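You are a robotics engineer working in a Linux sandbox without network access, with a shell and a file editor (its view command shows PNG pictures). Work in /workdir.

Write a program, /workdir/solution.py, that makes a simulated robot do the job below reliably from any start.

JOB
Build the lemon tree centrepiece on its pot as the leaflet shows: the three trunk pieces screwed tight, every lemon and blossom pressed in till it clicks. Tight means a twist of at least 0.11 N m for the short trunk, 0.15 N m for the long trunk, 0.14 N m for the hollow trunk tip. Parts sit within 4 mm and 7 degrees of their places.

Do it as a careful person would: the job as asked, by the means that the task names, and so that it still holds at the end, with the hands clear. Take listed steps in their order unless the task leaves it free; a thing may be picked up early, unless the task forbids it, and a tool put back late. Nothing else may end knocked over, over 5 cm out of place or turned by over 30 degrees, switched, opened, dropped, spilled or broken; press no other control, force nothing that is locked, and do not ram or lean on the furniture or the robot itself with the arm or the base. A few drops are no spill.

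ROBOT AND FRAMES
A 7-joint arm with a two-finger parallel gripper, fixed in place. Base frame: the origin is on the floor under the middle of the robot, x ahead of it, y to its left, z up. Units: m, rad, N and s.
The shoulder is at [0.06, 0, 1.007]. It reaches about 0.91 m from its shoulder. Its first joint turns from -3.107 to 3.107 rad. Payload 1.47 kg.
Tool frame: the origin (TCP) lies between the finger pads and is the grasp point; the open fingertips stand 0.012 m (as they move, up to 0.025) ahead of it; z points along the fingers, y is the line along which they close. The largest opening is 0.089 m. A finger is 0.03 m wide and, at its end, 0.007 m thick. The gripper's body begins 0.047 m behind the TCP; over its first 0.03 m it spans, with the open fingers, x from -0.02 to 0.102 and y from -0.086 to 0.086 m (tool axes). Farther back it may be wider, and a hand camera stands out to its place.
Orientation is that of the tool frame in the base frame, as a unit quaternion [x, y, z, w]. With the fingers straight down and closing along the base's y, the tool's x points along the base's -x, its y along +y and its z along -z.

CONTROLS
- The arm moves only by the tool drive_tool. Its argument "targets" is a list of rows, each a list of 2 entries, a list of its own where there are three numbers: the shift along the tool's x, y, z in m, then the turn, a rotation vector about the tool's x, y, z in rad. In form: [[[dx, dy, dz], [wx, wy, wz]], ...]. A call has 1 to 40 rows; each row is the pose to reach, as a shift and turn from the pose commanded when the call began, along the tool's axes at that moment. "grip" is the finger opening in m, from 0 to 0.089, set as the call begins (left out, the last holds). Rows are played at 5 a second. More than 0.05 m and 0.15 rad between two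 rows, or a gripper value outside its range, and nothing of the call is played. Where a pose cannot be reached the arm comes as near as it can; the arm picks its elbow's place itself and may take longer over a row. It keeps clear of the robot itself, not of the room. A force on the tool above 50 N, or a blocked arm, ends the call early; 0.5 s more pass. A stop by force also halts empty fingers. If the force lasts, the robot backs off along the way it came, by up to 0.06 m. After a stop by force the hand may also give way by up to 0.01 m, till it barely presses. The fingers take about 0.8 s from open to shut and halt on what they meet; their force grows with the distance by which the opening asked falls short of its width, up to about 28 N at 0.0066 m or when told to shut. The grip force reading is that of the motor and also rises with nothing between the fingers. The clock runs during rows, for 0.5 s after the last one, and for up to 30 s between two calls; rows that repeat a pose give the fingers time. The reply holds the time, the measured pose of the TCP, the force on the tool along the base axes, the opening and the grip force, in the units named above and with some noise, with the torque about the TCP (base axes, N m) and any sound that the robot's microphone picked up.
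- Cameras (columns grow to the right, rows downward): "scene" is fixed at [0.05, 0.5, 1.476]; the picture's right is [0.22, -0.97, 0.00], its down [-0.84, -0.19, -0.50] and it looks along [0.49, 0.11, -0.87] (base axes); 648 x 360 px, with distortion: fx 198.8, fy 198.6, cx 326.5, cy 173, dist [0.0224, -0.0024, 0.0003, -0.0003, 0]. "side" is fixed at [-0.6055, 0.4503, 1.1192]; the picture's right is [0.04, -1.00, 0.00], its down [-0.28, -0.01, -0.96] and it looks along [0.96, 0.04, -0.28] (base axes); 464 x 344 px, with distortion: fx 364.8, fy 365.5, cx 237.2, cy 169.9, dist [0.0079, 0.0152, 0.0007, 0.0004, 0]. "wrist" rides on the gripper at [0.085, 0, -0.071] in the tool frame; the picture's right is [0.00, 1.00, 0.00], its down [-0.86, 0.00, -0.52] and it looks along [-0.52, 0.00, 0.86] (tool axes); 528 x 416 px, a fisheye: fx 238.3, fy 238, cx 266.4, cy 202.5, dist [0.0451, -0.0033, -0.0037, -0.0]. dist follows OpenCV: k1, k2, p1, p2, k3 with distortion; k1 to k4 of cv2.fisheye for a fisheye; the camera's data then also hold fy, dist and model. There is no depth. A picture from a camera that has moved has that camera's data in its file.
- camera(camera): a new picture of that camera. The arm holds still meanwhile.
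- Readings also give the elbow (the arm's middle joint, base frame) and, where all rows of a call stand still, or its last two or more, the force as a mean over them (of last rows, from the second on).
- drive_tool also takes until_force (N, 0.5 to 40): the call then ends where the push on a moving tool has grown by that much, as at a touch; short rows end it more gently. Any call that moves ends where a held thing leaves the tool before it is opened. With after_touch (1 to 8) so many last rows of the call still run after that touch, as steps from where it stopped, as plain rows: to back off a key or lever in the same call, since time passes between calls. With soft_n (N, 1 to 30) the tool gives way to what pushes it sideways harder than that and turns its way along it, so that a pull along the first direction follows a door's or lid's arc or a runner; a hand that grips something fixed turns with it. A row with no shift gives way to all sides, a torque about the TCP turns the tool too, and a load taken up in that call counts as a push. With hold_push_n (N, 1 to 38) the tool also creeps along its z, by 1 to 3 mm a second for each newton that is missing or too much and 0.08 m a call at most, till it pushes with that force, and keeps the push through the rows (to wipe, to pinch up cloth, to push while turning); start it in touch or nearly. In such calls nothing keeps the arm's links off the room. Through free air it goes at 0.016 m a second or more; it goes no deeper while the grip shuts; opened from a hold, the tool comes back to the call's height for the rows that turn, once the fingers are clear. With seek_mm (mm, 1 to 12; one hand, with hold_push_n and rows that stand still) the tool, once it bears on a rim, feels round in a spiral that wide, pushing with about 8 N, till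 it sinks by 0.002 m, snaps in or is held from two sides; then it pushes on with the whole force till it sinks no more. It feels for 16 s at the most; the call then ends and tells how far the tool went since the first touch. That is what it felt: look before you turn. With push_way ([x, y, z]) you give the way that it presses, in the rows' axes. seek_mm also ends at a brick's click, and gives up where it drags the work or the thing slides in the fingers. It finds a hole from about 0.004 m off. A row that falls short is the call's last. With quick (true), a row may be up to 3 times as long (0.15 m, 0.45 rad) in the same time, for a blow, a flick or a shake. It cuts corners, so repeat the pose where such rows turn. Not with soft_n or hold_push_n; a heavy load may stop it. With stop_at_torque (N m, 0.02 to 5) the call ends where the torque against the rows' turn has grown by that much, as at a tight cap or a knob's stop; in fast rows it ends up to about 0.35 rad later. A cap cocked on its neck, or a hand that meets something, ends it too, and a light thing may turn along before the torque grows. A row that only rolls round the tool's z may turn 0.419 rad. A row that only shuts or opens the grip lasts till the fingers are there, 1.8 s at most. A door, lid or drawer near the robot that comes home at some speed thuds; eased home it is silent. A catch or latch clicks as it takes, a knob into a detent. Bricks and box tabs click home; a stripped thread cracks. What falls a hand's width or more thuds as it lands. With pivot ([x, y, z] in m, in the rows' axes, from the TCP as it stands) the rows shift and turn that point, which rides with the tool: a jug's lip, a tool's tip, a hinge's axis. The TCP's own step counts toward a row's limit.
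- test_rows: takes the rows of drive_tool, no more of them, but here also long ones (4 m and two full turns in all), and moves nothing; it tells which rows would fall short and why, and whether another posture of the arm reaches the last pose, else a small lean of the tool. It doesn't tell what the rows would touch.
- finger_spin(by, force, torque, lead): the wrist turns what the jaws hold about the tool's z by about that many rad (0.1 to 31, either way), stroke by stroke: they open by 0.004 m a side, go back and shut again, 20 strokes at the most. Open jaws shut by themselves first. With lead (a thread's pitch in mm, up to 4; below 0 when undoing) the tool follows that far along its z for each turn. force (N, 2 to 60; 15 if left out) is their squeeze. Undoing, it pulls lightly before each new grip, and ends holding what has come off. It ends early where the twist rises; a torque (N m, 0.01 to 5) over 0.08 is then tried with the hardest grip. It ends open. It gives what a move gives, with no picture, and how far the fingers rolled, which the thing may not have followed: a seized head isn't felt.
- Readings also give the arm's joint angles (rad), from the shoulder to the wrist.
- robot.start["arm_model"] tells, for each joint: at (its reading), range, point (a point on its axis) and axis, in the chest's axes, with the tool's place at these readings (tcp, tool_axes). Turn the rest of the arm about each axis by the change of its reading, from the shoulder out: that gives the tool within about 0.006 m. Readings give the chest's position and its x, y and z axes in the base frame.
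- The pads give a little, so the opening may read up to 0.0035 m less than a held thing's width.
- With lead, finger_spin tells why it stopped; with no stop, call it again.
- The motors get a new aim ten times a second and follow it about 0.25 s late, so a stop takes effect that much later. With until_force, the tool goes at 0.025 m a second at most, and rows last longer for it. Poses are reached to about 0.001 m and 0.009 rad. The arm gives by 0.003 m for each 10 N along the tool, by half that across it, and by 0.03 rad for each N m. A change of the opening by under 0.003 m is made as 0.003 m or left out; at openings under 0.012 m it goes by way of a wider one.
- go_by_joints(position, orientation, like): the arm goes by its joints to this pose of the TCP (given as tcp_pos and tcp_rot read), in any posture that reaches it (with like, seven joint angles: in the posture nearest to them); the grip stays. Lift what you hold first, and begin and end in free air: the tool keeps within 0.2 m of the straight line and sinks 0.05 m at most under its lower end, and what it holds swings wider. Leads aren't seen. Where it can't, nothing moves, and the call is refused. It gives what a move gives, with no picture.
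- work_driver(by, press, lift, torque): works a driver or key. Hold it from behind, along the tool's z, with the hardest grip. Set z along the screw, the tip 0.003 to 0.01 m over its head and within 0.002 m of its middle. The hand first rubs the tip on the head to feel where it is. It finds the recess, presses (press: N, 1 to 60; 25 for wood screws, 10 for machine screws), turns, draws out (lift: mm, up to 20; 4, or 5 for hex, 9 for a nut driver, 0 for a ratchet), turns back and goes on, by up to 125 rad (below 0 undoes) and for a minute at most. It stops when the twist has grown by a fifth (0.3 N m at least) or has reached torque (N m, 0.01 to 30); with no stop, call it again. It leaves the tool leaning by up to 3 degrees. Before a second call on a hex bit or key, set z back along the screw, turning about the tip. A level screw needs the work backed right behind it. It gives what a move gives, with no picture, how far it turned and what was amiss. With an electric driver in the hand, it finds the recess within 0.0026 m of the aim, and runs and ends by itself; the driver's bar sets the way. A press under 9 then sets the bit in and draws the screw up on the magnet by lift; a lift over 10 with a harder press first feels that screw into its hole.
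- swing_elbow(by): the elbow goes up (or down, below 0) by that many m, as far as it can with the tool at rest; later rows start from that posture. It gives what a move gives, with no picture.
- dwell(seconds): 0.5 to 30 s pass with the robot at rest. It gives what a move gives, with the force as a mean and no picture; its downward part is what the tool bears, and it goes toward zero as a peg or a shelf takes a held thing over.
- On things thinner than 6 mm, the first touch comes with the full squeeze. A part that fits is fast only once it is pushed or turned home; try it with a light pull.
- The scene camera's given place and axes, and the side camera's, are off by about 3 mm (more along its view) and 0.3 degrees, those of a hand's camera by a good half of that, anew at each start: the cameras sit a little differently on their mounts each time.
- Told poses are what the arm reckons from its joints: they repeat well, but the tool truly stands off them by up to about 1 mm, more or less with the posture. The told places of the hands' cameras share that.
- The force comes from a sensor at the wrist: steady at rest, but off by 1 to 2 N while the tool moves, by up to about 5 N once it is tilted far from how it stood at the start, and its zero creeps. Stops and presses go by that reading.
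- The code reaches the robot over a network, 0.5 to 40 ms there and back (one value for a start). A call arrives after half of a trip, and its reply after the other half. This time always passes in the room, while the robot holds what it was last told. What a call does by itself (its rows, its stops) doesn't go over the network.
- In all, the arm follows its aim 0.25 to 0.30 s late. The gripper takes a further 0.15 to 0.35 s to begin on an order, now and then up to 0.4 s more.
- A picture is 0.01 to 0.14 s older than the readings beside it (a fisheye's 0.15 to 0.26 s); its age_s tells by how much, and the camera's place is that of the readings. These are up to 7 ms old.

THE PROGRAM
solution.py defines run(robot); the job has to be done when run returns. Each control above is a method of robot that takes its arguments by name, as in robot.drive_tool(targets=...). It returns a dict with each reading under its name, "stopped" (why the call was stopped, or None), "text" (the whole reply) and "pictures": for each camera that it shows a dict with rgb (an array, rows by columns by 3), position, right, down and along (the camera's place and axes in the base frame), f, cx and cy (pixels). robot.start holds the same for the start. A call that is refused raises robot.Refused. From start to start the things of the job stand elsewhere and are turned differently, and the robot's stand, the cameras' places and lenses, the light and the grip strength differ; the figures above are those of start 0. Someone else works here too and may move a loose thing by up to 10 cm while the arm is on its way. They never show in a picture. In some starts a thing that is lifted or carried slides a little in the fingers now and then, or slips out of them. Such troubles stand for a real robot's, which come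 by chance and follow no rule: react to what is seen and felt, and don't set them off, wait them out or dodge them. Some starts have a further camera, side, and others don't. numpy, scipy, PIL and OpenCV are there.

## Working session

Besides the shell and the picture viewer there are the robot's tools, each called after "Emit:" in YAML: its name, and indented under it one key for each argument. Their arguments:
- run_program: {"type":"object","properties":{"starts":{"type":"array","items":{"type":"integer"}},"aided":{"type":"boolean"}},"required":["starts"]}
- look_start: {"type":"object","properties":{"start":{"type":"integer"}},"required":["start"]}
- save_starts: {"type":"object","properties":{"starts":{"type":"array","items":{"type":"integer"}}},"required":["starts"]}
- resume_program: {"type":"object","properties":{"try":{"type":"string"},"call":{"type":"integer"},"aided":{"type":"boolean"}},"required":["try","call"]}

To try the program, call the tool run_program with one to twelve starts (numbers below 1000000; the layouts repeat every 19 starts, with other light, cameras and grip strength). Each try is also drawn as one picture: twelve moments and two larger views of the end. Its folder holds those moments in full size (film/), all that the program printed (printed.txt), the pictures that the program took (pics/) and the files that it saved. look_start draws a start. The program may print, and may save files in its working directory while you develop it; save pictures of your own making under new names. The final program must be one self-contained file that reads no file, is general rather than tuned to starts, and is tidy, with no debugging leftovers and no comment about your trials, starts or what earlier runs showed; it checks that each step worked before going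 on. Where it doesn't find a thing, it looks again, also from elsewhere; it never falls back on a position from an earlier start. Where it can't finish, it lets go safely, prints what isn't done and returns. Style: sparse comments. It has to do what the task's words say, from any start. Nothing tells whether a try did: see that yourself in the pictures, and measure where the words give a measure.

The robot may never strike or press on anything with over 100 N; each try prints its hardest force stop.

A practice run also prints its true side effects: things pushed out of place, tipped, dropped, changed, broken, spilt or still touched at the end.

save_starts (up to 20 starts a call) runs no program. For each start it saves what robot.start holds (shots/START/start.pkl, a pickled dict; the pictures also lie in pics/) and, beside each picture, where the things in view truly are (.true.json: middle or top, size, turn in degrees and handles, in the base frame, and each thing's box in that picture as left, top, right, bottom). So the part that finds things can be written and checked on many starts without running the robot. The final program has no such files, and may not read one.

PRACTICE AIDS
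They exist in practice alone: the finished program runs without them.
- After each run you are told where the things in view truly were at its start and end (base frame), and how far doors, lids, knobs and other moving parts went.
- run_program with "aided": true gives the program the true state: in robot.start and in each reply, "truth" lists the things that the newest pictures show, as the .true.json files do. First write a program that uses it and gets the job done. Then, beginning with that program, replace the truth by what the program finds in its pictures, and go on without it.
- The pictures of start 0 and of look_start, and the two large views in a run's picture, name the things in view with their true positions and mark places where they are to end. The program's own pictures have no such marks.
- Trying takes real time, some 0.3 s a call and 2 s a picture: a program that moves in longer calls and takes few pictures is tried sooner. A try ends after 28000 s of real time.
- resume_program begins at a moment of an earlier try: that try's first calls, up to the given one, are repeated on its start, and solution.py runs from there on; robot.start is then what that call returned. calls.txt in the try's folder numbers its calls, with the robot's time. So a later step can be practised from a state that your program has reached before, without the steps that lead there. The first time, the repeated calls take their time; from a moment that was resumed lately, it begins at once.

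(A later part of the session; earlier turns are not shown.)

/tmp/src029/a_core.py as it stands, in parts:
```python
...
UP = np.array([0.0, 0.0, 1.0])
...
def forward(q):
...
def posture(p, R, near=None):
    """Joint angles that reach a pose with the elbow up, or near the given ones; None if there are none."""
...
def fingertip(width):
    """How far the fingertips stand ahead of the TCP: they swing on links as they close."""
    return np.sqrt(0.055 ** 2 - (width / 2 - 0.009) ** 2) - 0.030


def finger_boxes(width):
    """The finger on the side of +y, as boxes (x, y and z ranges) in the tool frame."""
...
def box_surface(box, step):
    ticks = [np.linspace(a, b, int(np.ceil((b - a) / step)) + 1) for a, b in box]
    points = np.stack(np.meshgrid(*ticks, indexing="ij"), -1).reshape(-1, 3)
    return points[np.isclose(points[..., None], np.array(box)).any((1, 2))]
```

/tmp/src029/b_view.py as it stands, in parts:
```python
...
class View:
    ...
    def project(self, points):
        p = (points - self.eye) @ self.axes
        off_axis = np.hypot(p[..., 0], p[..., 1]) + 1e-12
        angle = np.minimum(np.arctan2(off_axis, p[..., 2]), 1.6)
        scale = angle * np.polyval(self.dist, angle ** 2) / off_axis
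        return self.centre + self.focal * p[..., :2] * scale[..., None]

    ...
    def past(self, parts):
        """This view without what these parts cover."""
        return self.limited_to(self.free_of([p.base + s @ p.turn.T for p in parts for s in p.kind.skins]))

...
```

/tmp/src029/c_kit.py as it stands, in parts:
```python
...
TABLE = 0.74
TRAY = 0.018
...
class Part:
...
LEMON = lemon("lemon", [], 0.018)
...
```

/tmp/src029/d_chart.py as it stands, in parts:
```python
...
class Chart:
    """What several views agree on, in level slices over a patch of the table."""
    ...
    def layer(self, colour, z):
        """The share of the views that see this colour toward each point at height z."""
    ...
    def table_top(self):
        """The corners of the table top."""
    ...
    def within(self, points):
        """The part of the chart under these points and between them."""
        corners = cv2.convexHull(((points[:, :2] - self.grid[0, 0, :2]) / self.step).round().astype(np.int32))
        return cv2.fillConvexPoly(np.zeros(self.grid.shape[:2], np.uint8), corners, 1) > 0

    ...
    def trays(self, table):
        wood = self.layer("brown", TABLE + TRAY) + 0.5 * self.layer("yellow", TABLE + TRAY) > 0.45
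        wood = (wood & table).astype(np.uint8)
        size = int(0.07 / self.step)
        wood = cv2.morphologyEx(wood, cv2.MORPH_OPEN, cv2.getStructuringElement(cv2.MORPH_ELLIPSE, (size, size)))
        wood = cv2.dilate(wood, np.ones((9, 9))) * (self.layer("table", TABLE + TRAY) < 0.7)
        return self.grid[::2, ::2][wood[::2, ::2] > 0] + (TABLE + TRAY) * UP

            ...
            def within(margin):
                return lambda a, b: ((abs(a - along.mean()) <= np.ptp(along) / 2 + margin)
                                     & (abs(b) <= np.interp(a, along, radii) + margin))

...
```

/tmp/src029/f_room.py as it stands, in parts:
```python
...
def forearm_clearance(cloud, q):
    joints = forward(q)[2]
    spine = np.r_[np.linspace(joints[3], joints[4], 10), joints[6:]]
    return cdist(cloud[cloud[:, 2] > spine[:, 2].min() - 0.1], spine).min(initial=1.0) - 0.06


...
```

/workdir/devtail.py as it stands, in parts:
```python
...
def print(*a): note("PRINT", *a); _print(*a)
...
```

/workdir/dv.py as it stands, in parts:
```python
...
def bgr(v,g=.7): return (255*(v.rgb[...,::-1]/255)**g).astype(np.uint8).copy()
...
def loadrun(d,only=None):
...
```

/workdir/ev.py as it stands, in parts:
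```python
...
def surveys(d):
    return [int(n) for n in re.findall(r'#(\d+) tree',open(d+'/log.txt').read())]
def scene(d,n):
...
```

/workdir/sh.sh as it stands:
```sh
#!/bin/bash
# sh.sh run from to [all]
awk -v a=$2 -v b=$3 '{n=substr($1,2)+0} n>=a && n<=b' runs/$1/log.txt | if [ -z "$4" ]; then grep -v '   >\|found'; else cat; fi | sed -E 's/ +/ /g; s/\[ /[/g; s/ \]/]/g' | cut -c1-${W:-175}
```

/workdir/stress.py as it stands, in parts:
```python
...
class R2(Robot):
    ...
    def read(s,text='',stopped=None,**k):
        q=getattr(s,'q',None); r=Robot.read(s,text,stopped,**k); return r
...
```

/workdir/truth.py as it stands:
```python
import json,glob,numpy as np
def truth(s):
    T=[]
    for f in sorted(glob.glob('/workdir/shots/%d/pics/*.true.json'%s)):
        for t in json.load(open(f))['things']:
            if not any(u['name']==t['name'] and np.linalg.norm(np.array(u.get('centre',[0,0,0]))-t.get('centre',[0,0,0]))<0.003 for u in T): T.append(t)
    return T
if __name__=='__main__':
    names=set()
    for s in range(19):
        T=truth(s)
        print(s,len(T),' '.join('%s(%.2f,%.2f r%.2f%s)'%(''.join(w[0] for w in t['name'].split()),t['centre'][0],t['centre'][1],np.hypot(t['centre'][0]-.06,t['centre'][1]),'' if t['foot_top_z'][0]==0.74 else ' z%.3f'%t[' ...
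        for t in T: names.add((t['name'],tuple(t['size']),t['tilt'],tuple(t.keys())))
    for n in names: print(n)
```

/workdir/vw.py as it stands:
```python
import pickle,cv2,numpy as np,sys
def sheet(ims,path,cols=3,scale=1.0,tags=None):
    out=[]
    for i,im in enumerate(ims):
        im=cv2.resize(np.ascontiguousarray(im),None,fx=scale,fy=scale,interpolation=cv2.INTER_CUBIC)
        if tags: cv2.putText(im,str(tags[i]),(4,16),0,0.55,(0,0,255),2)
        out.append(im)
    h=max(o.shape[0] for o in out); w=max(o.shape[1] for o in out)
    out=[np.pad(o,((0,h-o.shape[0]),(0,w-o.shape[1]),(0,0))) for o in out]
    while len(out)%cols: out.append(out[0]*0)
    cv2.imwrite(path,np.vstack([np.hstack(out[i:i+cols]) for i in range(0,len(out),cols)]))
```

View /workdir/v/a.png

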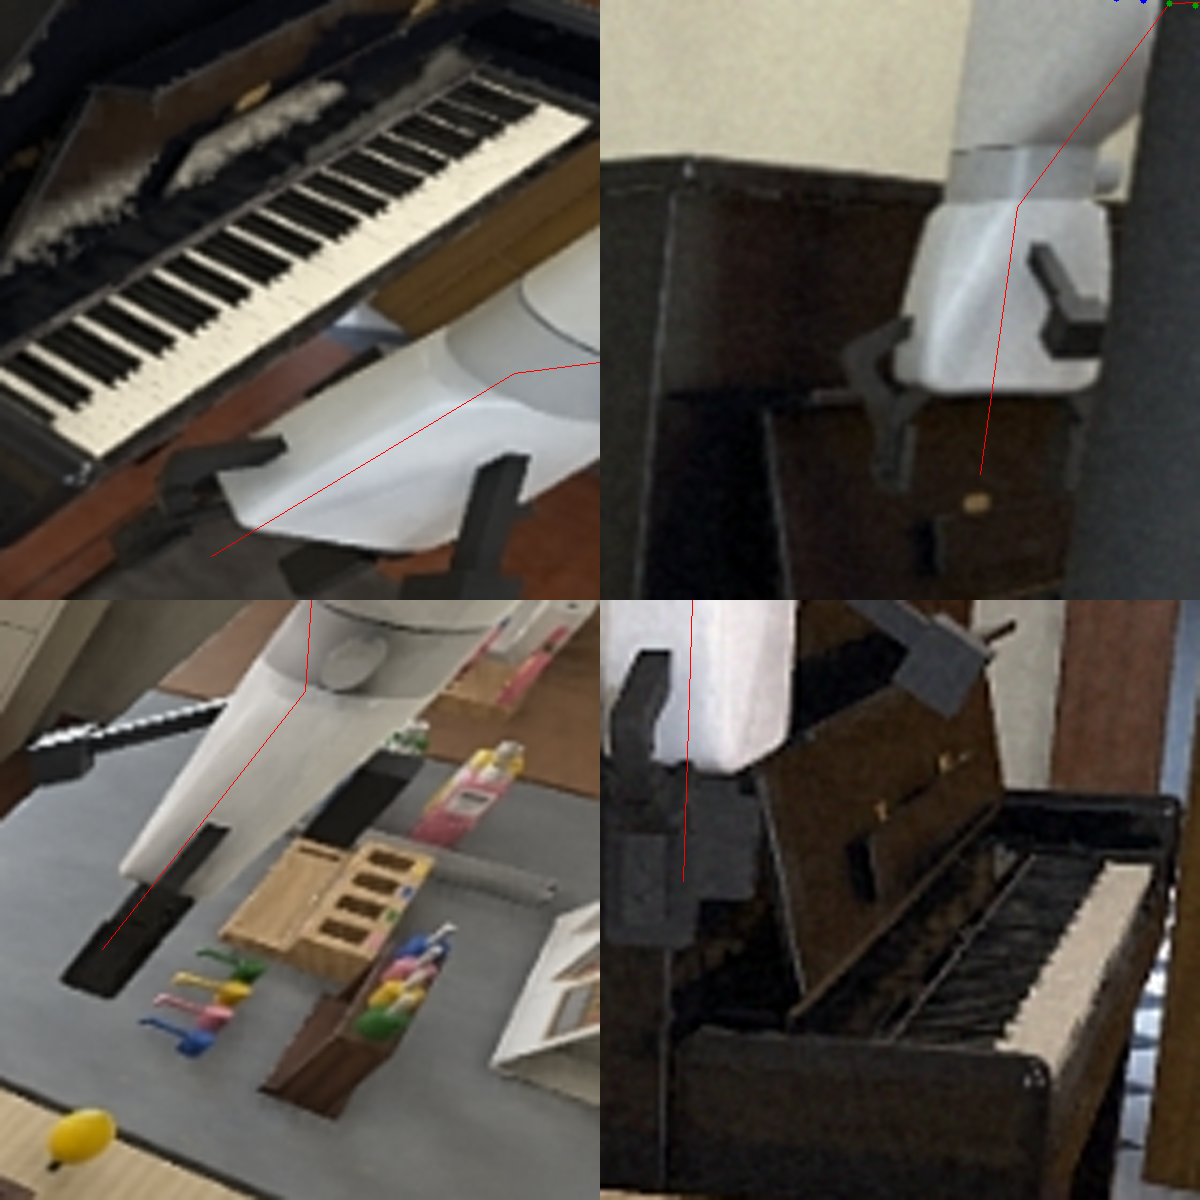

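```bash
cd /workdir; ls runs/029_start90/film | head -20; python3 -c "
import cv2,glob
f=sorted(glob.glob('runs/029_start90/film/*.png')); print(cv2.imread(f[0]).shape)
from vw import sheet
sheet([cv2.imread(f[i]) for i in (2,5,9,10)],'v/a.png',2,1.0)"
```

```text
00_0s.png
01_47s.png
02_95s.png
03_150s.png
04_354s.png
05_636s.png
06_967s.png
07_1193s.png
08_1469s.png
09_1831s.png
10_2257s.png
11_2662s.png
(400, 640, 3)
```

View /workdir/v/a.png

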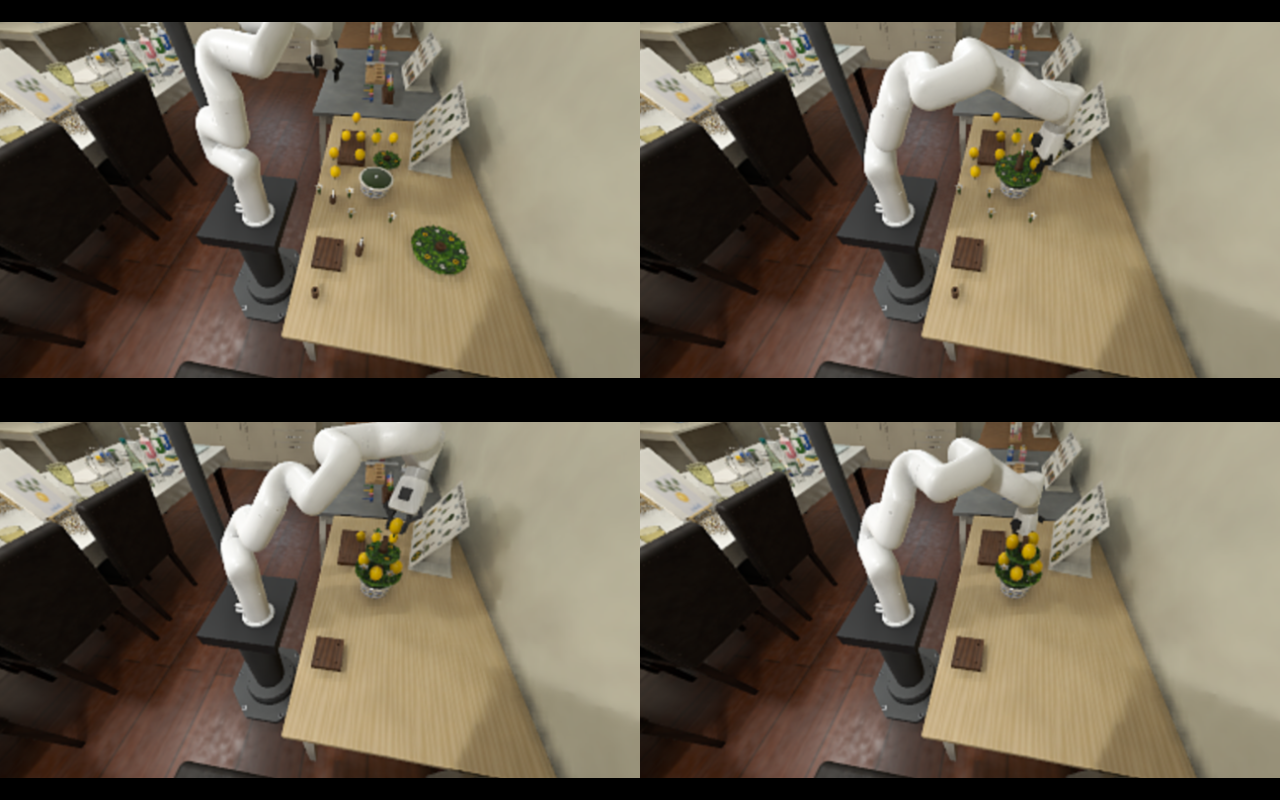

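```bash
cd /workdir; cat > t4.py <<'E'
from dv import *
W=loadrun('029_start90',(1500,1720))
L=[Part(LEMON,np.array(c)-.037*UP) for c in ([0.544, 0.242, 0.971],[0.471, 0.219, 0.971],[0.527, 0.168, 0.971])]
cloud=np.concatenate([p.points for p in L])
for n,p in ((1512,[531,384.6,796.3]),(1587,[513.1,383.5,788.8]),(1719,[539.7,381.5,806])):
    v=W[max(k for k in W if k<n)]; q=posture(np.array(p)/1e3,v.tool); _,_,P,A=forward(q)
    F=np.array([np.cross(A[5],A[4]),A[5],A[4]])
    print(n,q,forearm_clearance(cloud,q))
    for l in L:
        x=(l.points-P[4])@F.T
        for off in (0.05,):
            sp=np.linspace([0,0,-.17],[0,-off,-.04],10); sp=np.r_[sp,[[0,-off,0]]]
            d=cdist(x,sp); i=d.min(1).argmin(); print('  ',x[i],d.min().round(3))
E
python3 t4.py
```

```text
1512 [ 0.6089  0.7785  0.      1.3969  0.2433  1.1321 -1.3589] 0.024339034370493284
   [ 0.0315 -0.0813  0.0038] 0.045
   [ 0.0751 -0.0737 -0.0503] 0.079
   [ 0.0565 -0.1323 -0.0395] 0.1
1587 [ 0.6936  0.5008  0.      2.045  -0.6583  0.2655 -0.5942] 0.013809349794102477
   [ 0.023  -0.1158  0.0484] 0.085
   [ 0.0372 -0.067   0.0117] 0.043
   [ 0.0794 -0.1249  0.0219] 0.111
1719 [ 0.5888  0.7759  0.      1.3754  0.2644  1.1509 -1.3487] 0.022571886476977027
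   [ 0.0367 -0.0782 -0.0035] 0.046
   [ 0.0809 -0.0688 -0.061 ] 0.085
   [ 0.0588 -0.1285 -0.0383] 0.098
```

```bash
cd /workdir; W=170 ./sh.sh 029_start84 1629 1720 | grep -v 'foot\|held False' | head -40; W=120 ./sh.sh 029_start84 1720 2104 | grep -v 'foot\|held False' | awk '!/peck/ || NR%8==0' | head -40
```

```text
#1629 tree [-4. -4. 0.4] 0.3720606
#1629 round 9 2 2 [('lemon', array([379.2, 479.3, 763.8]), np.float32(0.59))]
#1641 measure small wreath [0.8 0.6 -0.1] [-0. 0. -2.7] 0.56 [0.4276 0.4412 0.9327] | true-me [0.4 -0.2 -0.7] tilt 0/0.1
#1641 measure trunk tip [0.1 0.4 0.1] [0. -0.1 0.] 0.60 [0.427 0.4415 0.9629] | true-me [0. -0.5 -0.9] tilt 0/0.0
#1641 plan lemon [0.3792 0.4793 0.7638] score -0.06 tilt 0.60 entry 0.013
#1641 detours ()
#1647 measure lemon [-5.5 -4.9 3.2] [-11.8 -16.2 -176.2] 0.76 [0.3737 0.4743 0.767] | true-me [-0.6 -0.6 2.6] tilt 116/92.6
#1647 measure lemon [-5.5 -4.9 3.2] [-11.8 -16.2 -176.2] 0.76 [0.3737 0.4743 0.767] | true-me [-0.6 -0.6 2.6] tilt 116/92.6
#1652 measure lemon [-1.2 -0.6 2.] [-15. -9.8 -27.] 0.77 [0.3724 0.4737 0.7691] | true-me [-0.1 -0.6 1.3] tilt 116/93.6
#1652 measure lemon [-5.7 -5.1 3.9] [-12.7 -15.7 -180.2] 0.78 [0.3735 0.4742 0.7677] | true-me [-0.5 -0.5 1.9] tilt 116/92.6
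#1655 measure lemon [-1.1 -1.9 -0.9] [-11.7 8.4 -49.1] 0.50 [0.3724 0.4724 0.7668] | true-me [-0.8 0.1 3.] tilt 116/92.8
#1655 measure lemon [-6.2 -6. 4.6] [-41. -56.1 -204.3] 0.66 [0.373 0.4733 0.7684] | true-me [-0.8 -0.2 3.1] tilt 116/95.4
#1663 held True [-0.2 0.3 -0.] [-16.2 -0.2 15.7] 0.45 | true-me [-0.5 0.4 3.3] tilt 115/95.2
#1668 held True [-0. -0.4 0.] [2.3 -0. -2.9] 0.30 | true-me [-2.8 -1. 0.1] tilt 20/0.3
#1668 measure small wreath [-0.3 -0.2 -0.2] [-0. 0. -0.5] 0.51 [0.4274 0.4414 0.9325] | true-me [0.6 -0.4 -0.5] tilt 0/0.1
#1673 held True [-0. 0.5 0.] [-12.6 0.1 7.8] 0.29 | true-me [-2.8 -0.9 0.8] tilt 20/0.6
#1673 measure small wreath [0.4 -0.2 0.1] [-0. 0.1 -0.1] 0.50 [0.4278 0.4413 0.9326] | true-me [0.2 -0.2 -0.6] tilt 0/0.1
#1676 held True [0.1 -0.1 0.1] [0.9 0.3 -1.2] 0.27 | true-me [-3.3 -0.5 0.9] tilt 20/0.5
#1684 peck 0 [0.6 -0.3 -2.4] [0.03 -0.02 1.74]
#1691 peck 1 [-0.1 1. -2.3] [-0.25 -0.62 3.57]
#1698 peck 2 [-0.6 0.3 -2.6] [-0.28 -0.75 3.41]
#1705 peck 3 [-0.9 0.3 -2.5] [-0.31 -0.24 3.27]
#1712 peck 4 [-1. -1.1 -2.5] [0.07 0.05 1.94]
#1719 peck 5 [-0.1 0.3 -2.5] [0.06 -0.47 2.06]
#1770 peck 13 [-2.9 1.1 -2.7] [-0.37 -0.48 2.55]
#1823 peck 21 [0.4 -2.9 -3.] [0.14 -0.06 1.6]
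#1839 PRINT Setback: the lemon does not go in
#1846 held True [-0.1 -0.6 0.] [10.4 -0.2 -5.2] 0.29 | true-me [-3.2 -0.7 0.9] tilt 22/0.7
#1846 measure small wreath [-0.3 0.5 -0.1] [-0. 0. -0.4] 0.52 [0.4275 0.4418 0.9325] | true-me [0.5 -0.7 -0.5] tilt 0/0.
#1851 held True [-0.1 0.4 -0.] [-6.4 -0.1 5.7] 0.29 | true-me [-3. -1.2 0.9] tilt 23/0.5
#1851 measure small wreath [0.3 -0.1 -0.] [-0. 0.1 0.1] 0.55 [0.4278 0.4417 0.9324] | true-me [0.2 -0.6 -0.4] tilt 0/0.1
#1854 held True [-0. 0.1 0.] [-3.3 0.2 2.9] 0.27 | true-me [-3.2 -0.6 1.] tilt 23/0.7
#1915 peck 7 [-0.6 -1.2 -4.2] [-0.23 -0.71 3.44]
#1973 peck 15 [1.6 -0.3 -4.6] [-0.53 -0.67 3.47]
#2036 peck 23 [-3.7 -0.4 -5.2] [-0.04 -0.01 1.5]
#2073 down [-6.4 -2.6 -2.9] 5.319999999999999
#2083 pressed [-1.2 -0.1 -6.3] [4.63 0.73 23.22] 0
#2103 topped [-0.3 0.3 -8.5] [0.02 0.01 -0.1] 0
#2103 PRINT Setback: the lemon does not click
```

```bash
cd /workdir; W=170 ./sh.sh 029_start91 1877 1960 | grep -v 'foot\|held False' | head -34; W=170 ./sh.sh 029_start91 1354 1440 | grep -v 'foot\|held False' | head -28
```

```text
#1877 tree [-4. -4. 1.] 0.36996967
#1877 round 9 1 1 [('leafy lemon', array([433.8, 374.3, 763.3]), np.float32(0.69))]
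#1882 round 10 1 1 [('leafy lemon', array([435.1, 374.4, 762.7]), np.float32(0.75))]
#1895 measure small wreath [-0.1 -0.8 0.4] [-0. 0. -2.5] 0.42 [0.4971 0.3005 0.9319] | true-me [0.9 -1.4 0.1] tilt 0/0.2
#1895 measure trunk tip [-0.2 0.9 0.1] [0.1 0. 0.] 0.58 [0.4969 0.301 0.9622] | true-me [1.1 -1. -0.2] tilt 0/0.0
#1895 plan leafy lemon [0.4351 0.3744 0.7627] score 0.04 tilt -1.20 entry 0.013
#1895 detours ()
#1901 measure leafy lemon [-2.2 -0.3 -0.7] [11.2 -0.3 -56.1] 0.73 [0.4329 0.3741 0.7619] 
#1901 measure leafy lemon [-2.2 -0.3 -0.7] [11.2 -0.3 -56.1] 0.73 [0.4329 0.3741 0.7619] 
#1906 measure leafy lemon [-0.3 0.3 -0.4] [8.2 -2.4 -2.6] 0.78 [0.4326 0.3744 0.7615] 
#1906 measure leafy lemon [-2.4 -0. -1.3] [25.2 -1.9 -58.1] 0.78 [0.4327 0.3744 0.7614] 
#1912 measure leafy lemon [-1.6 0. -1.4] [26.1 -4.3 -28.3] 0.57 [0.4311 0.3744 0.76] 
#1912 measure leafy lemon [-1.7 0.2 -1.1] [28.4 0.7 -42.1] 0.70 [0.4333 0.3746 0.7615] 
#1916 held True [-0. -0.1 0.] [0. 0. 0.] 0.48 
#1920 held True [-0.1 -0.2 -0.] [-0. 0. -0.1] 0.30 
#1920 measure trunk tip [-0.1 0.1 0.] [-0. -0. -0.] 0.11 [0.4969 0.3012 0.9622] | true-me [1.1 -1.2 -0.2] tilt 0/0.0
#1924 held True [-0.2 0. -0.] [0. 0. -0.1] 0.38 
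#1924 measure trunk tip [-0.1 0.1 0.] [-0. -0. -0.] 0.09 [0.4968 0.3012 0.9622] | true-me [1.2 -1.2 -0.2] tilt 0/0.0
#1927 held True [-0. 0.1 0.1] [0.1 0. 0.1] 0.42 
#1935 peck 0 [-0.2 0.4 -1.] [0. 0.1 2.8]
#1942 peck 1 [0.2 -0.5 -0.6] [0.39 0.13 2.32]
#1950 peck 2 [0.3 0.7 -0.6] [-0.11 0.21 3.09]
#1957 peck 3 [-1.2 0.1 -0.9] [-0.05 0. 2.34]
#1354 tree [-4. -4. 1.] 0.30606967
#1354 round 9 2 2 [('lemon', array([520.4, 381.5, 757.4]), np.float32(0.56))]
#1366 measure small wreath [1. -0.7 -0.4] [0. -0.1 -1.4] 0.52 [0.4968 0.2999 0.9315] | true-me [1.3 -0.9 0.5] tilt 0/0.2
#1366 measure trunk tip [0.2 1.6 0.1] [-0. 0.1 -0.] 0.60 [0.497 0.3012 0.962] | true-me [1. -1.2 -0.] tilt 0/0.0
#1366 plan lemon [0.5204 0.3815 0.7574] score -0.24 tilt -0.90 entry 0.013
#1366 detours ()
#1372 measure lemon [-3.4 -3.4 -1.5] [22.9 25.6 -101.4] 0.86 [0.5169 0.378 0.7559] | true-me [1.2 0.4 1.1] tilt 79/82.2
#1372 measure lemon [-3.4 -3.4 -1.5] [22.9 25.6 -101.4] 0.86 [0.5169 0.378 0.7559] | true-me [1.2 0.4 1.1] tilt 79/82.2
#1377 measure lemon [-1.4 -0.6 0.5] [1.5 3.3 -30.2] 0.86 [0.5156 0.3775 0.7565] | true-me [1.8 0.3 0.4] tilt 79/82.0
#1377 measure lemon [-4.6 -2.6 -1.3] [37.7 40.5 -107.5] 0.88 [0.5158 0.3789 0.7561] | true-me [2.1 -0.5 0.2] tilt 79/81.0
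#1383 measure lemon [0.1 -0.5 -0.2] [7.4 4.3 -7.8] 0.61 [0.5159 0.3784 0.7558] | true-me [1.8 -0.2 0.1] tilt 79/80.6
#1383 measure lemon [-5.3 -2.8 -1.4] [47.1 40.8 -124.] 0.79 [0.5151 0.3787 0.756] | true-me [2.4 -0.7 -0.] tilt 79/80.6
#1391 held True [-0.3 -0.2 -0.3] [-0.1 0. -0.1] 0.61 | true-me [2.9 -1.2 -0.7] tilt 79/80.6
#1397 held True [0. -0.1 0.1] [-0. 0. -0.] 0.62 | true-me [1.4 -0.8 -0.8] tilt 6/0.2
#1397 measure small wreath [0.2 -0.2 -0.] [0. 0. -0.] 0.32 [0.4972 0.3013 0.9315] | true-me [0.9 -2.2 0.5] tilt 0/0.2
#1402 held True [-0. 0. 0.1] [-0. 0. 0.] 0.54 | true-me [1.7 -0.6 -1.] tilt 6/0.2
#1402 measure small wreath [0.2 -0.3 0.] [0. 0. 0.] 0.52 [0.4974 0.301 0.9315] | true-me [0.7 -2. 0.5] tilt 0/0.2
#1405 held True [-0. -0. 0.] [-0. 0. 0.] 0.51 | true-me [1.7 -1. -0.5] tilt 6/0.2
#1407 peck 0 [-0.2 0.4 1.4] [-0.38 -0.07 2.44]
#1414 peck 1 [0.1 0.1 1.3] [-0.89 -0.31 3.42]
#1421 peck 2 [-0.5 -1.3 1.2] [-0.73 -0.25 3.27]
#1428 peck 3 [-0.6 -0.7 1.4] [-1.1 -0.6 3.46]
#1435 peck 4 [1. -1.4 1.5] [-0.06 0.12 2.48]
```

```bash
cd /workdir; W=150 ./sh.sh 029_start91 2099 3400 | grep -v 'foot\|held False\|peck [1-9]\|measure small\|measure trunk\|tree ' | head -60; cat > t4.py <<'E'
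from dv import *
V=loadrun('029_start91',(1880,1928)); W=loadrun('029_start84',(1645,1677))
ks=[k for k in V if k not in (1887,1891,1895)]
ims=[bgr(V[k])[40:380,90:440] for k in ks[-6:]]+[bgr(v)[40:380,90:440] for v in W.values()][:6]
sheet(ims,'v/a.png',4,1.0,ks[-6:]+list(W))
E
python3 t4.py
```

```text
#2099 PRINT Setback: the leafy lemon does not go in
#2105 held True [-0.1 -0. -0.] [0.1 0. 0.1] 0.36 
#2109 held True [-0.2 -0.1 -0.1] [-0. 0. -0.1] 0.43 
#2113 held True [-0.1 0.1 -0.] [-0. 0. -0.1] 0.46 
#2121 peck 0 [0.1 0.3 -0.5] [-0.15 -0.1 3.31]
#2570 PRINT Setback: the leafy lemon does not go in
#2576 held True [0.1 -0.1 0.1] [-0. -0. -0.1] 0.37 
#2580 held True [0.1 -0.1 0.] [-0.1 -0. -0.2] 0.40 
#2625 round 9 1 1 []
#2637 plan leafy lemon [0.5491 0.1035 0.7397] score 1.41 tilt -0.00 entry 0.013
#2637 detours ()
#2643 measure leafy lemon [-0.2 -0.1 -1.7] [0. 0. 0.] 0.84 [0.5489 0.1034 0.738] 
#2643 measure leafy lemon [-0.2 -0.1 -1.7] [0. 0. 0.] 0.84 [0.5489 0.1034 0.738] 
#2648 measure leafy lemon [-0.1 0.4 1.] [0. 0. 0.] 0.66 [0.5488 0.1038 0.739] 
#2648 measure leafy lemon [0. 0.2 -0.1] [0. 0. 0.] 0.79 [0.5491 0.1037 0.7396] 
#2653 measure leafy lemon [-0.4 0.2 0.4] [0. 0. 0.] 0.62 [0.5487 0.1039 0.74] 
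#2653 measure leafy lemon [0.1 0.5 0.5] [0. 0. 0.] 0.69 [0.5492 0.104 0.7402] 
#2661 held True [-0. 0.4 0.] [0.2 0. -0.] 0.38 
#2665 held True [-0.2 0.2 -0.1] [-0.2 -0. -0.] 0.41 
#2669 held True [-0.1 -0. -0.] [-0.2 -0. 0.] 0.39 
#2672 held True [-0. 0. -0.] [-0.1 0. -0.] 0.39 
#2679 peck 0 [0.2 -0.1 -0.8] [0.05 0.06 1.83]
#2851 PRINT Setback: the leafy lemon does not go in
#2857 held True [0. 0.1 0.] [-0.2 0. -0.] 0.40 
#2861 held True [0. -0. 0.] [-0.2 -0. 0.] 0.36 
#2864 held True [-0. -0. -0.] [-0.1 -0. -0.] 0.36 
#2872 peck 0 [0.1 0.6 -0.9] [-0.44 0.63 2.5]
#3304 PRINT Setback: the leafy lemon does not go in
#3310 held True [-0. -0. 0.1] [-0.3 -0. -0.] 0.42 
#3314 held True [-0. 0. 0.1] [-0.2 -0. -0.] 0.39 
#3361 round 9 1 1 []
#3373 plan leafy lemon [0.6942 0.1786 0.7402] score 1.41 tilt -0.00 entry 0.013
#3373 detours ()
#3379 measure leafy lemon [-0.2 -0.3 -1.5] [0. 0. 0.] 0.80 [0.694 0.1783 0.7387] 
#3379 measure leafy lemon [-0.2 -0.3 -1.5] [0. 0. 0.] 0.80 [0.694 0.1783 0.7387] 
#3383 measure leafy lemon [0. 0.3 0.] [0. 0. 0.] 0.71 [0.694 0.1786 0.7387] 
#3383 measure leafy lemon [-0.2 -0.1 -1.6] [0. 0. 0.] 0.82 [0.6939 0.1785 0.7386] 
#3389 measure leafy lemon [-0.2 -0. 1.3] [0. 0. 0.] 0.73 [0.6937 0.1785 0.7399] 
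#3389 measure leafy lemon [0.1 0.2 0.2] [0. 0. 0.] 0.77 [0.6943 0.1788 0.7404] 
#3395 held True [-0. 0.2 0.1] [0. 0. -0.] 0.53 
#3399 held True [0.1 0. 0.1] [-0.1 0. 0.] 0.42 
```

View /workdir/v/a.png

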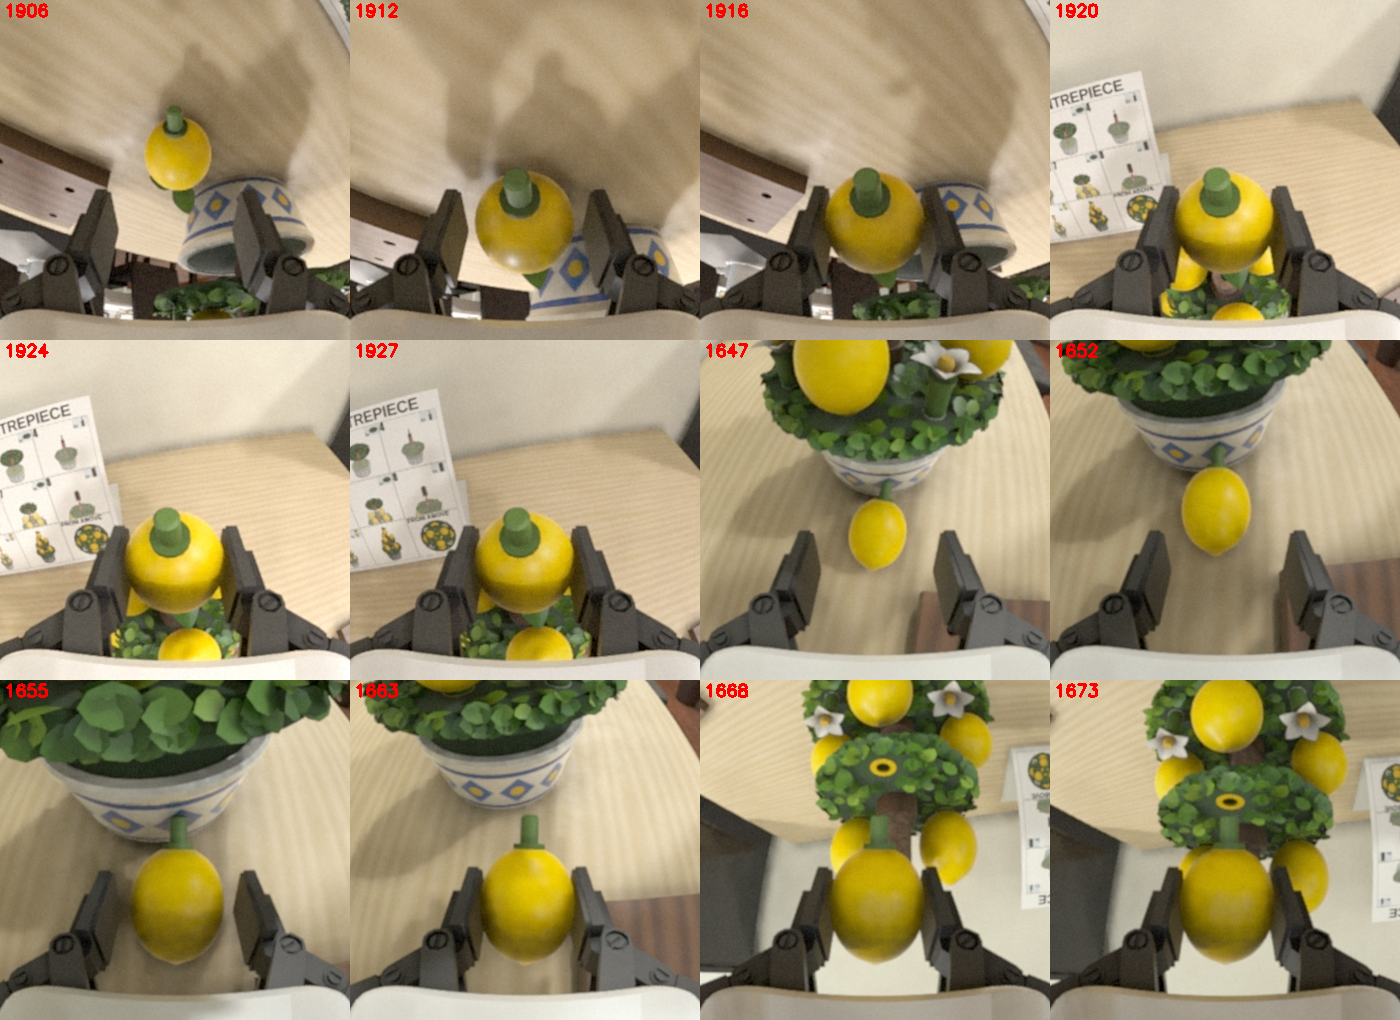

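```bash
cd /workdir; grep -h 'pressed' runs/02[569]*/log.txt | awk '{print $NF}' | sort | uniq -c; grep 'topped' runs/02[1-9]*/log.txt | sed -E 's/ +/ /g' | cut -c1-130; python3 - <<'E'
import glob,re,numpy as np
z=[]
for f in glob.glob('runs/02[569]*/log.txt'):
    L=open(f).read().split('\n'); kind=None
    for l in L:
        m=re.match(r'#\d+ plan (.*?) \[',l)
        if m: kind=m.group(1)
        m=re.match(r'#\d+ down \[(.*?)\]',l)
        if m: z.append((kind,)+tuple(map(float,m.group(1).split())))
for k in set(a[0] for a in z):
    A=np.array([a[1:] for a in z if a[0]==k]); print(k,len(A),'z',np.percentile(A[:,2],[0,5,50,95,100]),'xy',np.percentile(np.hypot(A[:,0],A[:,1]),[50,95,99,100]).round(1))
E
```

```text
      1 0
    339 1
runs/021_start42/log.txt:#175 > drive 3 t325 [614.2 111.7 914.9] F [ 0.2 0. -0.9] Tz -0.01 w 0.0308 stopped in row 11: the force o
runs/021_start42/log.txt:#509 PRINT Setback: the arm was stopped on its way
runs/024_start51/log.txt:#875 > drive 3 t1303 [ 515.4 208.4 1019.8] F [ 0.4 -0.8 1. ] Tz -0.01 w 0.0318 stopped in row 3: the forc
runs/024_start51/log.txt:#897 > drive 3 t1326 [ 515.4 209. 1019.9] F [ 0.4 -0.2 1.1] Tz -0.01 w 0.0318 stopped in row 3: the force
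runs/024_start51/log.txt:#1057 > drive 3 t1540 [ 514.7 207.5 1019.9] F [ 0. -0.3 1.3] Tz -0.01 w 0.0318 stopped in row 3: the forc
runs/024_start51/log.txt:#1080 > drive 3 t1565 [ 513.7 207.2 1019.8] F [ 0.3 -0.5 1.3] Tz -0.01 w 0.0318 stopped in row 2: the for
runs/024_start51/log.txt:#1287 PRINT Stopped: the small wreath does not go in
runs/024_start52/log.txt:#1533 PRINT Stopped: the table cannot be overlooked
runs/024_start52/log.txt:#1535 PRINT Stopped: there is no free way
runs/024_start54/log.txt:#983 > drive 3 t1471 [614.1 159.9 989.2] F [ 0.1 -0.3 -0.5] Tz -0.01 w 0.0309 stopped in row 19: the forc
runs/024_start54/log.txt:#1786 > drive 6 t2697 [608.9 635.6 805.3] F [-0.1 0.8 0. ] Tz -0.02 w 0.0624 stopped in row 8: the force 
runs/024_start55/log.txt:#350 > drive 3 t588 [ 372.7 -358.1 914.6] F [-0.7 0.3 -1.1] Tz 0.01 w 0.0319 stopped in row 11: the force
runs/024_start61/log.txt:#913 > drive 3 t1336 [614.3 110.1 997.7] F [-1.4 -0.5 -0.9] Tz -0.02 w 0.0307 stopped in row 14: the forc
runs/024_start62/log.txt:#1113 > drive 6 t1665 [527.1 10.3 776.3] F [-0.1 0.3 1.7] Tz 0.02 w 0.0708 stopped in row 4: the force on
runs/024_start62/log.txt:#1176 > drive 6 t1768 [526.5 9.5 776.4] F [-0.3 1. 2.2] Tz 0.02 w 0.0708 stopped in row 4: the force on t
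runs/024_start62/log.txt:#1238 > drive 6 t1870 [525.9 9.5 776.5] F [0.1 0.7 1.1] Tz -0.02 w 0.0708 stopped in row 4: the force on 
runs/024_start62/log.txt:#1301 > drive 6 t1971 [526.7 9.9 776.2] F [-1.9 0. 3.3] Tz 0.0 w 0.0708 stopped in row 4: the force on th
runs/024_start62/log.txt:#1363 > drive 6 t2073 [526.5 9.1 776.2] F [-0.3 0. 1.8] Tz 0.0 w 0.0708 stopped in row 4: the force on th
runs/024_start62/log.txt:#1425 > drive 6 t2179 [526.4 10. 776.6] F [-0.8 0.4 1.4] Tz 0.01 w 0.0708 stopped in row 4: the force on 
runs/024_start62/log.txt:#1469 > drive 3 t2235 [ 614.4 111.1 1002. ] F [-0.7 0. 0.2] Tz 0.01 w 0.0319 stopped in row 10: the force
runs/025_start63/log.txt:#915 > drive 3 t1323 [563.5 60.4 999.5] F [-2.2 0.4 -0.4] Tz 0.0 w 0.0308 stopped in row 12: the force on
runs/025_start66/log.txt:#193 > drive 3 t366 [359. 444.6 907.4] F [ 0.2 -0.3 -1.2] Tz -0.03 w 0.0316 stopped in row 16: the force 
runs/025_start71/log.txt:#186 > drive 3 t338 [514. 210.6 913.3] F [-0.7 -0.5 -0.8] Tz 0.0 w 0.0318 stopped in row 11: the force on
runs/026_start73/log.txt:#197 > drive 3 t350 [614.5 160. 913.4] F [ 0.1 0.2 -0.7] Tz 0.01 w 0.0308 stopped in row 10: the force on
runs/026_start73/log.txt:#922 > drive 3 t1330 [ 614.6 159. 1003.5] F [-1.2 1.1 0.6] Tz 0.0 w 0.0308 stopped in row 11: the force o
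runs/026_start73/log.txt:#1935 PRINT Stopped: there is no free way
runs/026_start74/log.txt:#619 > drive t1007 [ 306.2 -491.9 902.2] F [ 0.9 -0.1 0.8] Tz 0.04 w 0.0 stopped in row 18: the held thin
runs/026_start74/log.txt:#619 PRINT Setback: the hand was stopped on its way
runs/026_start75/log.txt:#1187 > drive t1797 [585.2 187.2 875. ] F [ 0.8 -0.4 -0.4] Tz 0.01 w 0.0015 stopped in row 10: the held t
runs/026_start75/log.txt:#1187 PRINT Setback: the hand was stopped on its way
runs/026_start75/log.txt:#1630 PRINT Stopped: no lemon can be reached
runs/029_start83/log.txt:#2185 PRINT Stopped: the trunk tip does not come tight
runs/029_start84/log.txt:#1590 > drive t2387 [323.4 551.2 862.2] F [ 2. -0.8 -0.9] Tz -0.03 w 0.0203 stopped in row 12: the held t
runs/029_start84/log.txt:#1590 PRINT Setback: the hand was stopped on its way
runs/029_start84/log.txt:#2103 topped [-0.3 0.3 -8.5] [ 0.02 0.01 -0.1 ] 0
runs/029_start84/log.txt:#2264 topped [-0.1 0.3 -9.5] [-0.05 0.04 0.07] 0
runs/029_start84/log.txt:#2327 topped [ 0.1 0.3 -9.4] [0.14 0. 0.18] 0
runs/029_start86/log.txt:#2012 PRINT Stopped: the trunk tip does not come tight
runs/029_start87/log.txt:#2576 PRINT Stopped: the trunk tip does not come tight
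runs/029_start88/log.txt:#481 > drive 6 t861 [408.6 273.7 789.6] F [0. 0.3 1.2] Tz 0.02 w 0.0625 stopped in row 4: the force on th
runs/029_start88/log.txt:#579 > drive 6 t1011 [407.7 272.6 789.7] F [-0.6 0. 1.5] Tz 0.04 w 0.0625 stopped in row 4: the force on 
runs/029_start88/log.txt:#739 > drive 6 t1243 [407.6 272.8 789.6] F [-0.9 0. 1.4] Tz 0.06 w 0.0633 stopped in row 4: the force on 
runs/029_start88/log.txt:#837 > drive 6 t1391 [407.9 273. 789.7] F [ 0.3 -0.1 0.7] Tz 0.01 w 0.0633 stopped in row 4: the force on
runs/029_start88/log.txt:#995 > drive 6 t1620 [408.1 273.6 789.4] F [-0.6 -0.1 1.1] Tz 0.04 w 0.0633 stopped in row 4: the force o
runs/029_start88/log.txt:#1096 > drive 6 t1768 [407.4 273.1 789.5] F [-0.3 0. 1.2] Tz 0.04 w 0.0633 stopped in row 4: the force on
runs/029_start88/log.txt:#2065 > drive 6 t3242 [408. 273.6 789.8] F [-0.1 1.6 0.3] Tz 0.03 w 0.0625 stopped in row 4: the force on
runs/029_start88/log.txt:#2157 > drive 6 t3382 [407.3 273.1 789.5] F [-1. 1.3 1.6] Tz 0.08 w 0.0625 stopped in row 4: the force on
runs/029_start88/log.txt:#2322 > drive 6 t3624 [408. 273.5 790. ] F [-0.3 1.4 1.1] Tz 0.04 w 0.0628 stopped in row 4: the force on
runs/029_start88/log.txt:#2404 > drive 6 t3737 [405.4 281.4 795.7] F [-0.6 1.5 0.9] Tz 0.06 w 0.0628 stopped in row 3: the force o
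runs/029_start88/log.txt:#2655 > drive 6 t4105 [413.2 269.8 784.3] F [-1.2 0. 2.3] Tz 0.11 w 0.0625 stopped in row 5: the force on
runs/029_start88/log.txt:#2733 > drive 6 t4230 [409. 268.9 782.6] F [-0.8 0.6 2.1] Tz 0.06 w 0.0625 stopped in row 5: the force on
runs/029_start88/log.txt:#2812 > drive 6 t4347 [420.2 279.3 792.5] F [-1. -0.1 2. ] Tz 0.11 w 0.0625 stopped in row 4: the force o
runs/029_start89/log.txt:#1319 > drive t1970 [571.9 439.4 830.7] F [0.1 0.1 0. ] Tz 0.02 w 0.0 stopped in row 14: the held thing l
runs/029_start89/log.txt:#1319 PRINT Setback: the hand was stopped on its way
runs/029_start90/log.txt:#1513 > drive 6 t2196 [531.1 387.1 797.4] F [-0.1 0.5 0.3] Tz 0.03 w 0.0633 stopped in row 2: the arm was
runs/029_start90/log.txt:#1588 > drive 6 t2300 [513.2 387.9 790.1] F [ 0.4 1.3 -0.5] Tz -0.05 w 0.0633 stopped in row 3: the arm w
runs/029_start90/log.txt:#1719 > drive 6 t2490 [539.7 381.5 806. ] F [0.3 0.5 0. ] Tz 0.04 w 0.0633 stopped in row 6: the arm was 
runs/029_start92/log.txt:#801 > drive t1192 [590.3 -63.2 833.2] F [-0.2 0.1 -0.3] Tz 0.01 w 0.0 stopped in row 3: the held thing l
runs/029_start92/log.txt:#801 PRINT Setback: the hand was stopped on its way
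runs/029_start92/log.txt:#2053 PRINT Stopped: the trunk tip does not come tight
blossom 120 z [-1.6   -1.005 -0.35   2.005  3.3  ] xy [0.5 1.4 4.2 5. ]
small wreath 30 z [-1.3   -0.765  0.4    1.01   1.2  ] xy [0.4 1.1 1.5 1.7]
lemon 197 z [-2.9  -1.6  -0.1   0.84  7.2 ] xy [0.6 1.6 3.4 6.9]
large wreath 30 z [-0.8   -0.155  0.5    1.475  2.   ] xy [0.4 0.9 0.9 0.9]
trunk tip 30 z [-2.   -1.15  4.8   5.1   5.4 ] xy [0.5 1.2 1.9 2.2]
short trunk 30 z [5.2   5.345 5.85  6.3   6.9  ] xy [0.3 0.7 1.  1.1]
long trunk 30 z [4.1   4.445 5.    5.455 6.   ] xy [0.7 1.3 1.6 1.7]
leafy lemon 23 z [-1.3  -0.78  0.3   1.85  3.  ] xy [0.8 1.7 2.2 2.3]
```

```bash
cd /workdir; cat > t4.py <<'E'
from dv import *
ims=[];ks=[]
for n,p in ((481,[408.6,273.7,789.6]),(2065,[408,273.6,789.8]),(2404,[405.4,281.4,795.7]),(2655,[413.2,269.8,784.3]),(2733,[409,268.9,782.6]),(2812,[420.2,279.3,792.5])):
    V=loadrun('029_start88',(n-4,n)); v=V[max(V)]; p=np.array(p)/1e3
    print(n,v.tool[:,2],v.tool[:,0],v.width, 'tips',[mm for mm in np.round(1e3*(p+np.array([[x,s*(v.width/2+.004),fingertip(v.width)] for s in(-1,1) for x in (-.015,.015)])@v.tool.T)).tolist()])
    im=bgr(v)
    for s in (-1,1):
        for b in finger_boxes(v.width)[:1]:
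            for q in v.project(p+box_surface(b,.004)*[1,s,1]@v.tool.T): cv2.circle(im,tuple(q.round().astype(int).tolist()),1,(0,0,255),-1)
    ims.append(im[30:330,110:430]);ks.append(n)
sheet(ims,'v/a.png',3,1.45,ks)
E
python3 t4.py; W=140 ./sh.sh 029_start88 2640 2655 | grep 'plan\|measure lemon' | tail -3
```

```text
481 [-0.0413 -0.2627 -0.964 ] [-0.9037 -0.4017  0.1482] 0.0625 tips [[436.0, 243.0, 776.0], [409.0, 231.0, 780.0], [406.0, 305.0, 760.0], [379.0, 293.0, 764.0]]
2065 [-0.047 -0.258 -0.965] [-0.9049 -0.3982  0.1505] 0.0625 tips [[436.0, 243.0, 776.0], [408.0, 231.0, 780.0], [406.0, 305.0, 760.0], [379.0, 293.0, 765.0]]
2404 [ 0.0395 -0.4291 -0.9024] [ 0.905   0.3982 -0.1498] 0.0628 tips [[378.0, 295.0, 765.0], [405.0, 307.0, 761.0], [408.0, 238.0, 794.0], [435.0, 250.0, 790.0]]
2655 [-0.3308 -0.1466 -0.9322] [ 0.8518  0.3788 -0.3618] 0.0625 tips [[379.0, 293.0, 771.0], [405.0, 305.0, 760.0], [408.0, 229.0, 771.0], [434.0, 240.0, 760.0]]
2733 [-0.1383 -0.0595 -0.9886] [-0.9058 -0.396   0.1506] 0.0625 tips [[434.0, 241.0, 760.0], [407.0, 229.0, 765.0], [406.0, 306.0, 760.0], [378.0, 294.0, 765.0]]
2812 [-0.3714 -0.3807 -0.8468] [-0.8269 -0.2791  0.4882] 0.0625 tips [[440.0, 245.0, 775.0], [415.0, 236.0, 790.0], [410.0, 307.0, 761.0], [385.0, 298.0, 775.0]]
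#2648 measure lemon [-1.2 -0.7 -1.2] [-1.7 6.4 -0.4] 0.80 [0.3655 0.2484 0.7678] | true-me [1.1 1.7 1.8] tilt 98/98.7
#2653 measure lemon [-0.4 -0.6 2.2] [-17.1 38.6 17.9] 0.69 [0.3651 0.2478 0.77] | true-me [2. 1.8 1.1] tilt 98/101.1
#2653 measure lemon [-0.7 -0.6 0.1] [-0.6 11.8 1.2] 0.79 [0.3659 0.2486 0.7691] | true-me [0.7 1.5 0.7] tilt 98/98.9
```

View /workdir/v/a.png

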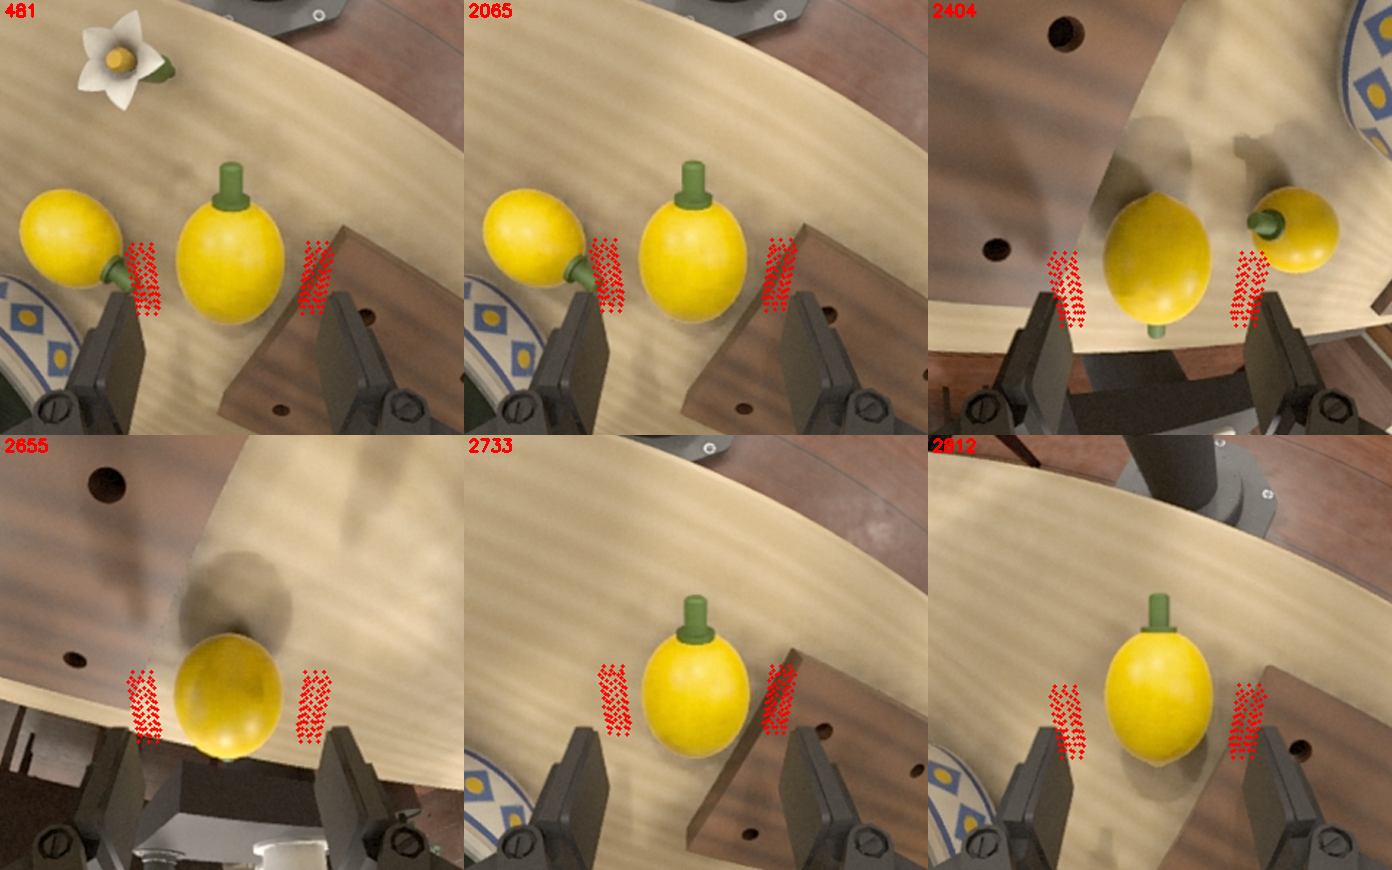

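```bash
cd /workdir; cat > t4.py <<'E'
from ev import *
ims=[]
for d in ['029_start88','029_start83','029_start84','029_start90','029_start86','026_start74']:
    d='runs/'+d; n=surveys(d)[0]; V,built,T=scene(d,n); ch=Chart([v.past(built) for v in V],built[0].base,.72,.003); tab=ch.table_top()
    P=ch.trays(ch.within(tab))
    im=np.dstack([ch.layer('table',TABLE+TRAY)*.5,ch.layer('yellow',TABLE+TRAY),ch.layer('brown',TABLE+TRAY)]); im=(255*im).astype(np.uint8)
    im=cv2.resize(im,None,fx=2,fy=2)
    for p in P: 
        x,y=((p[:2]-ch.grid[0,0,:2])/.003*2+.5).astype(int); im[y,x]=255
    lo=((tab.min(0)-ch.grid[0,0,:2])/.003*2).astype(int).clip(0)
    ims.append(im[lo[1]:lo[1]+860,lo[0]:lo[0]+240])
sheet(ims,'v/a.png',6)
E
python3 t4.py
```

```text
(no output)
```

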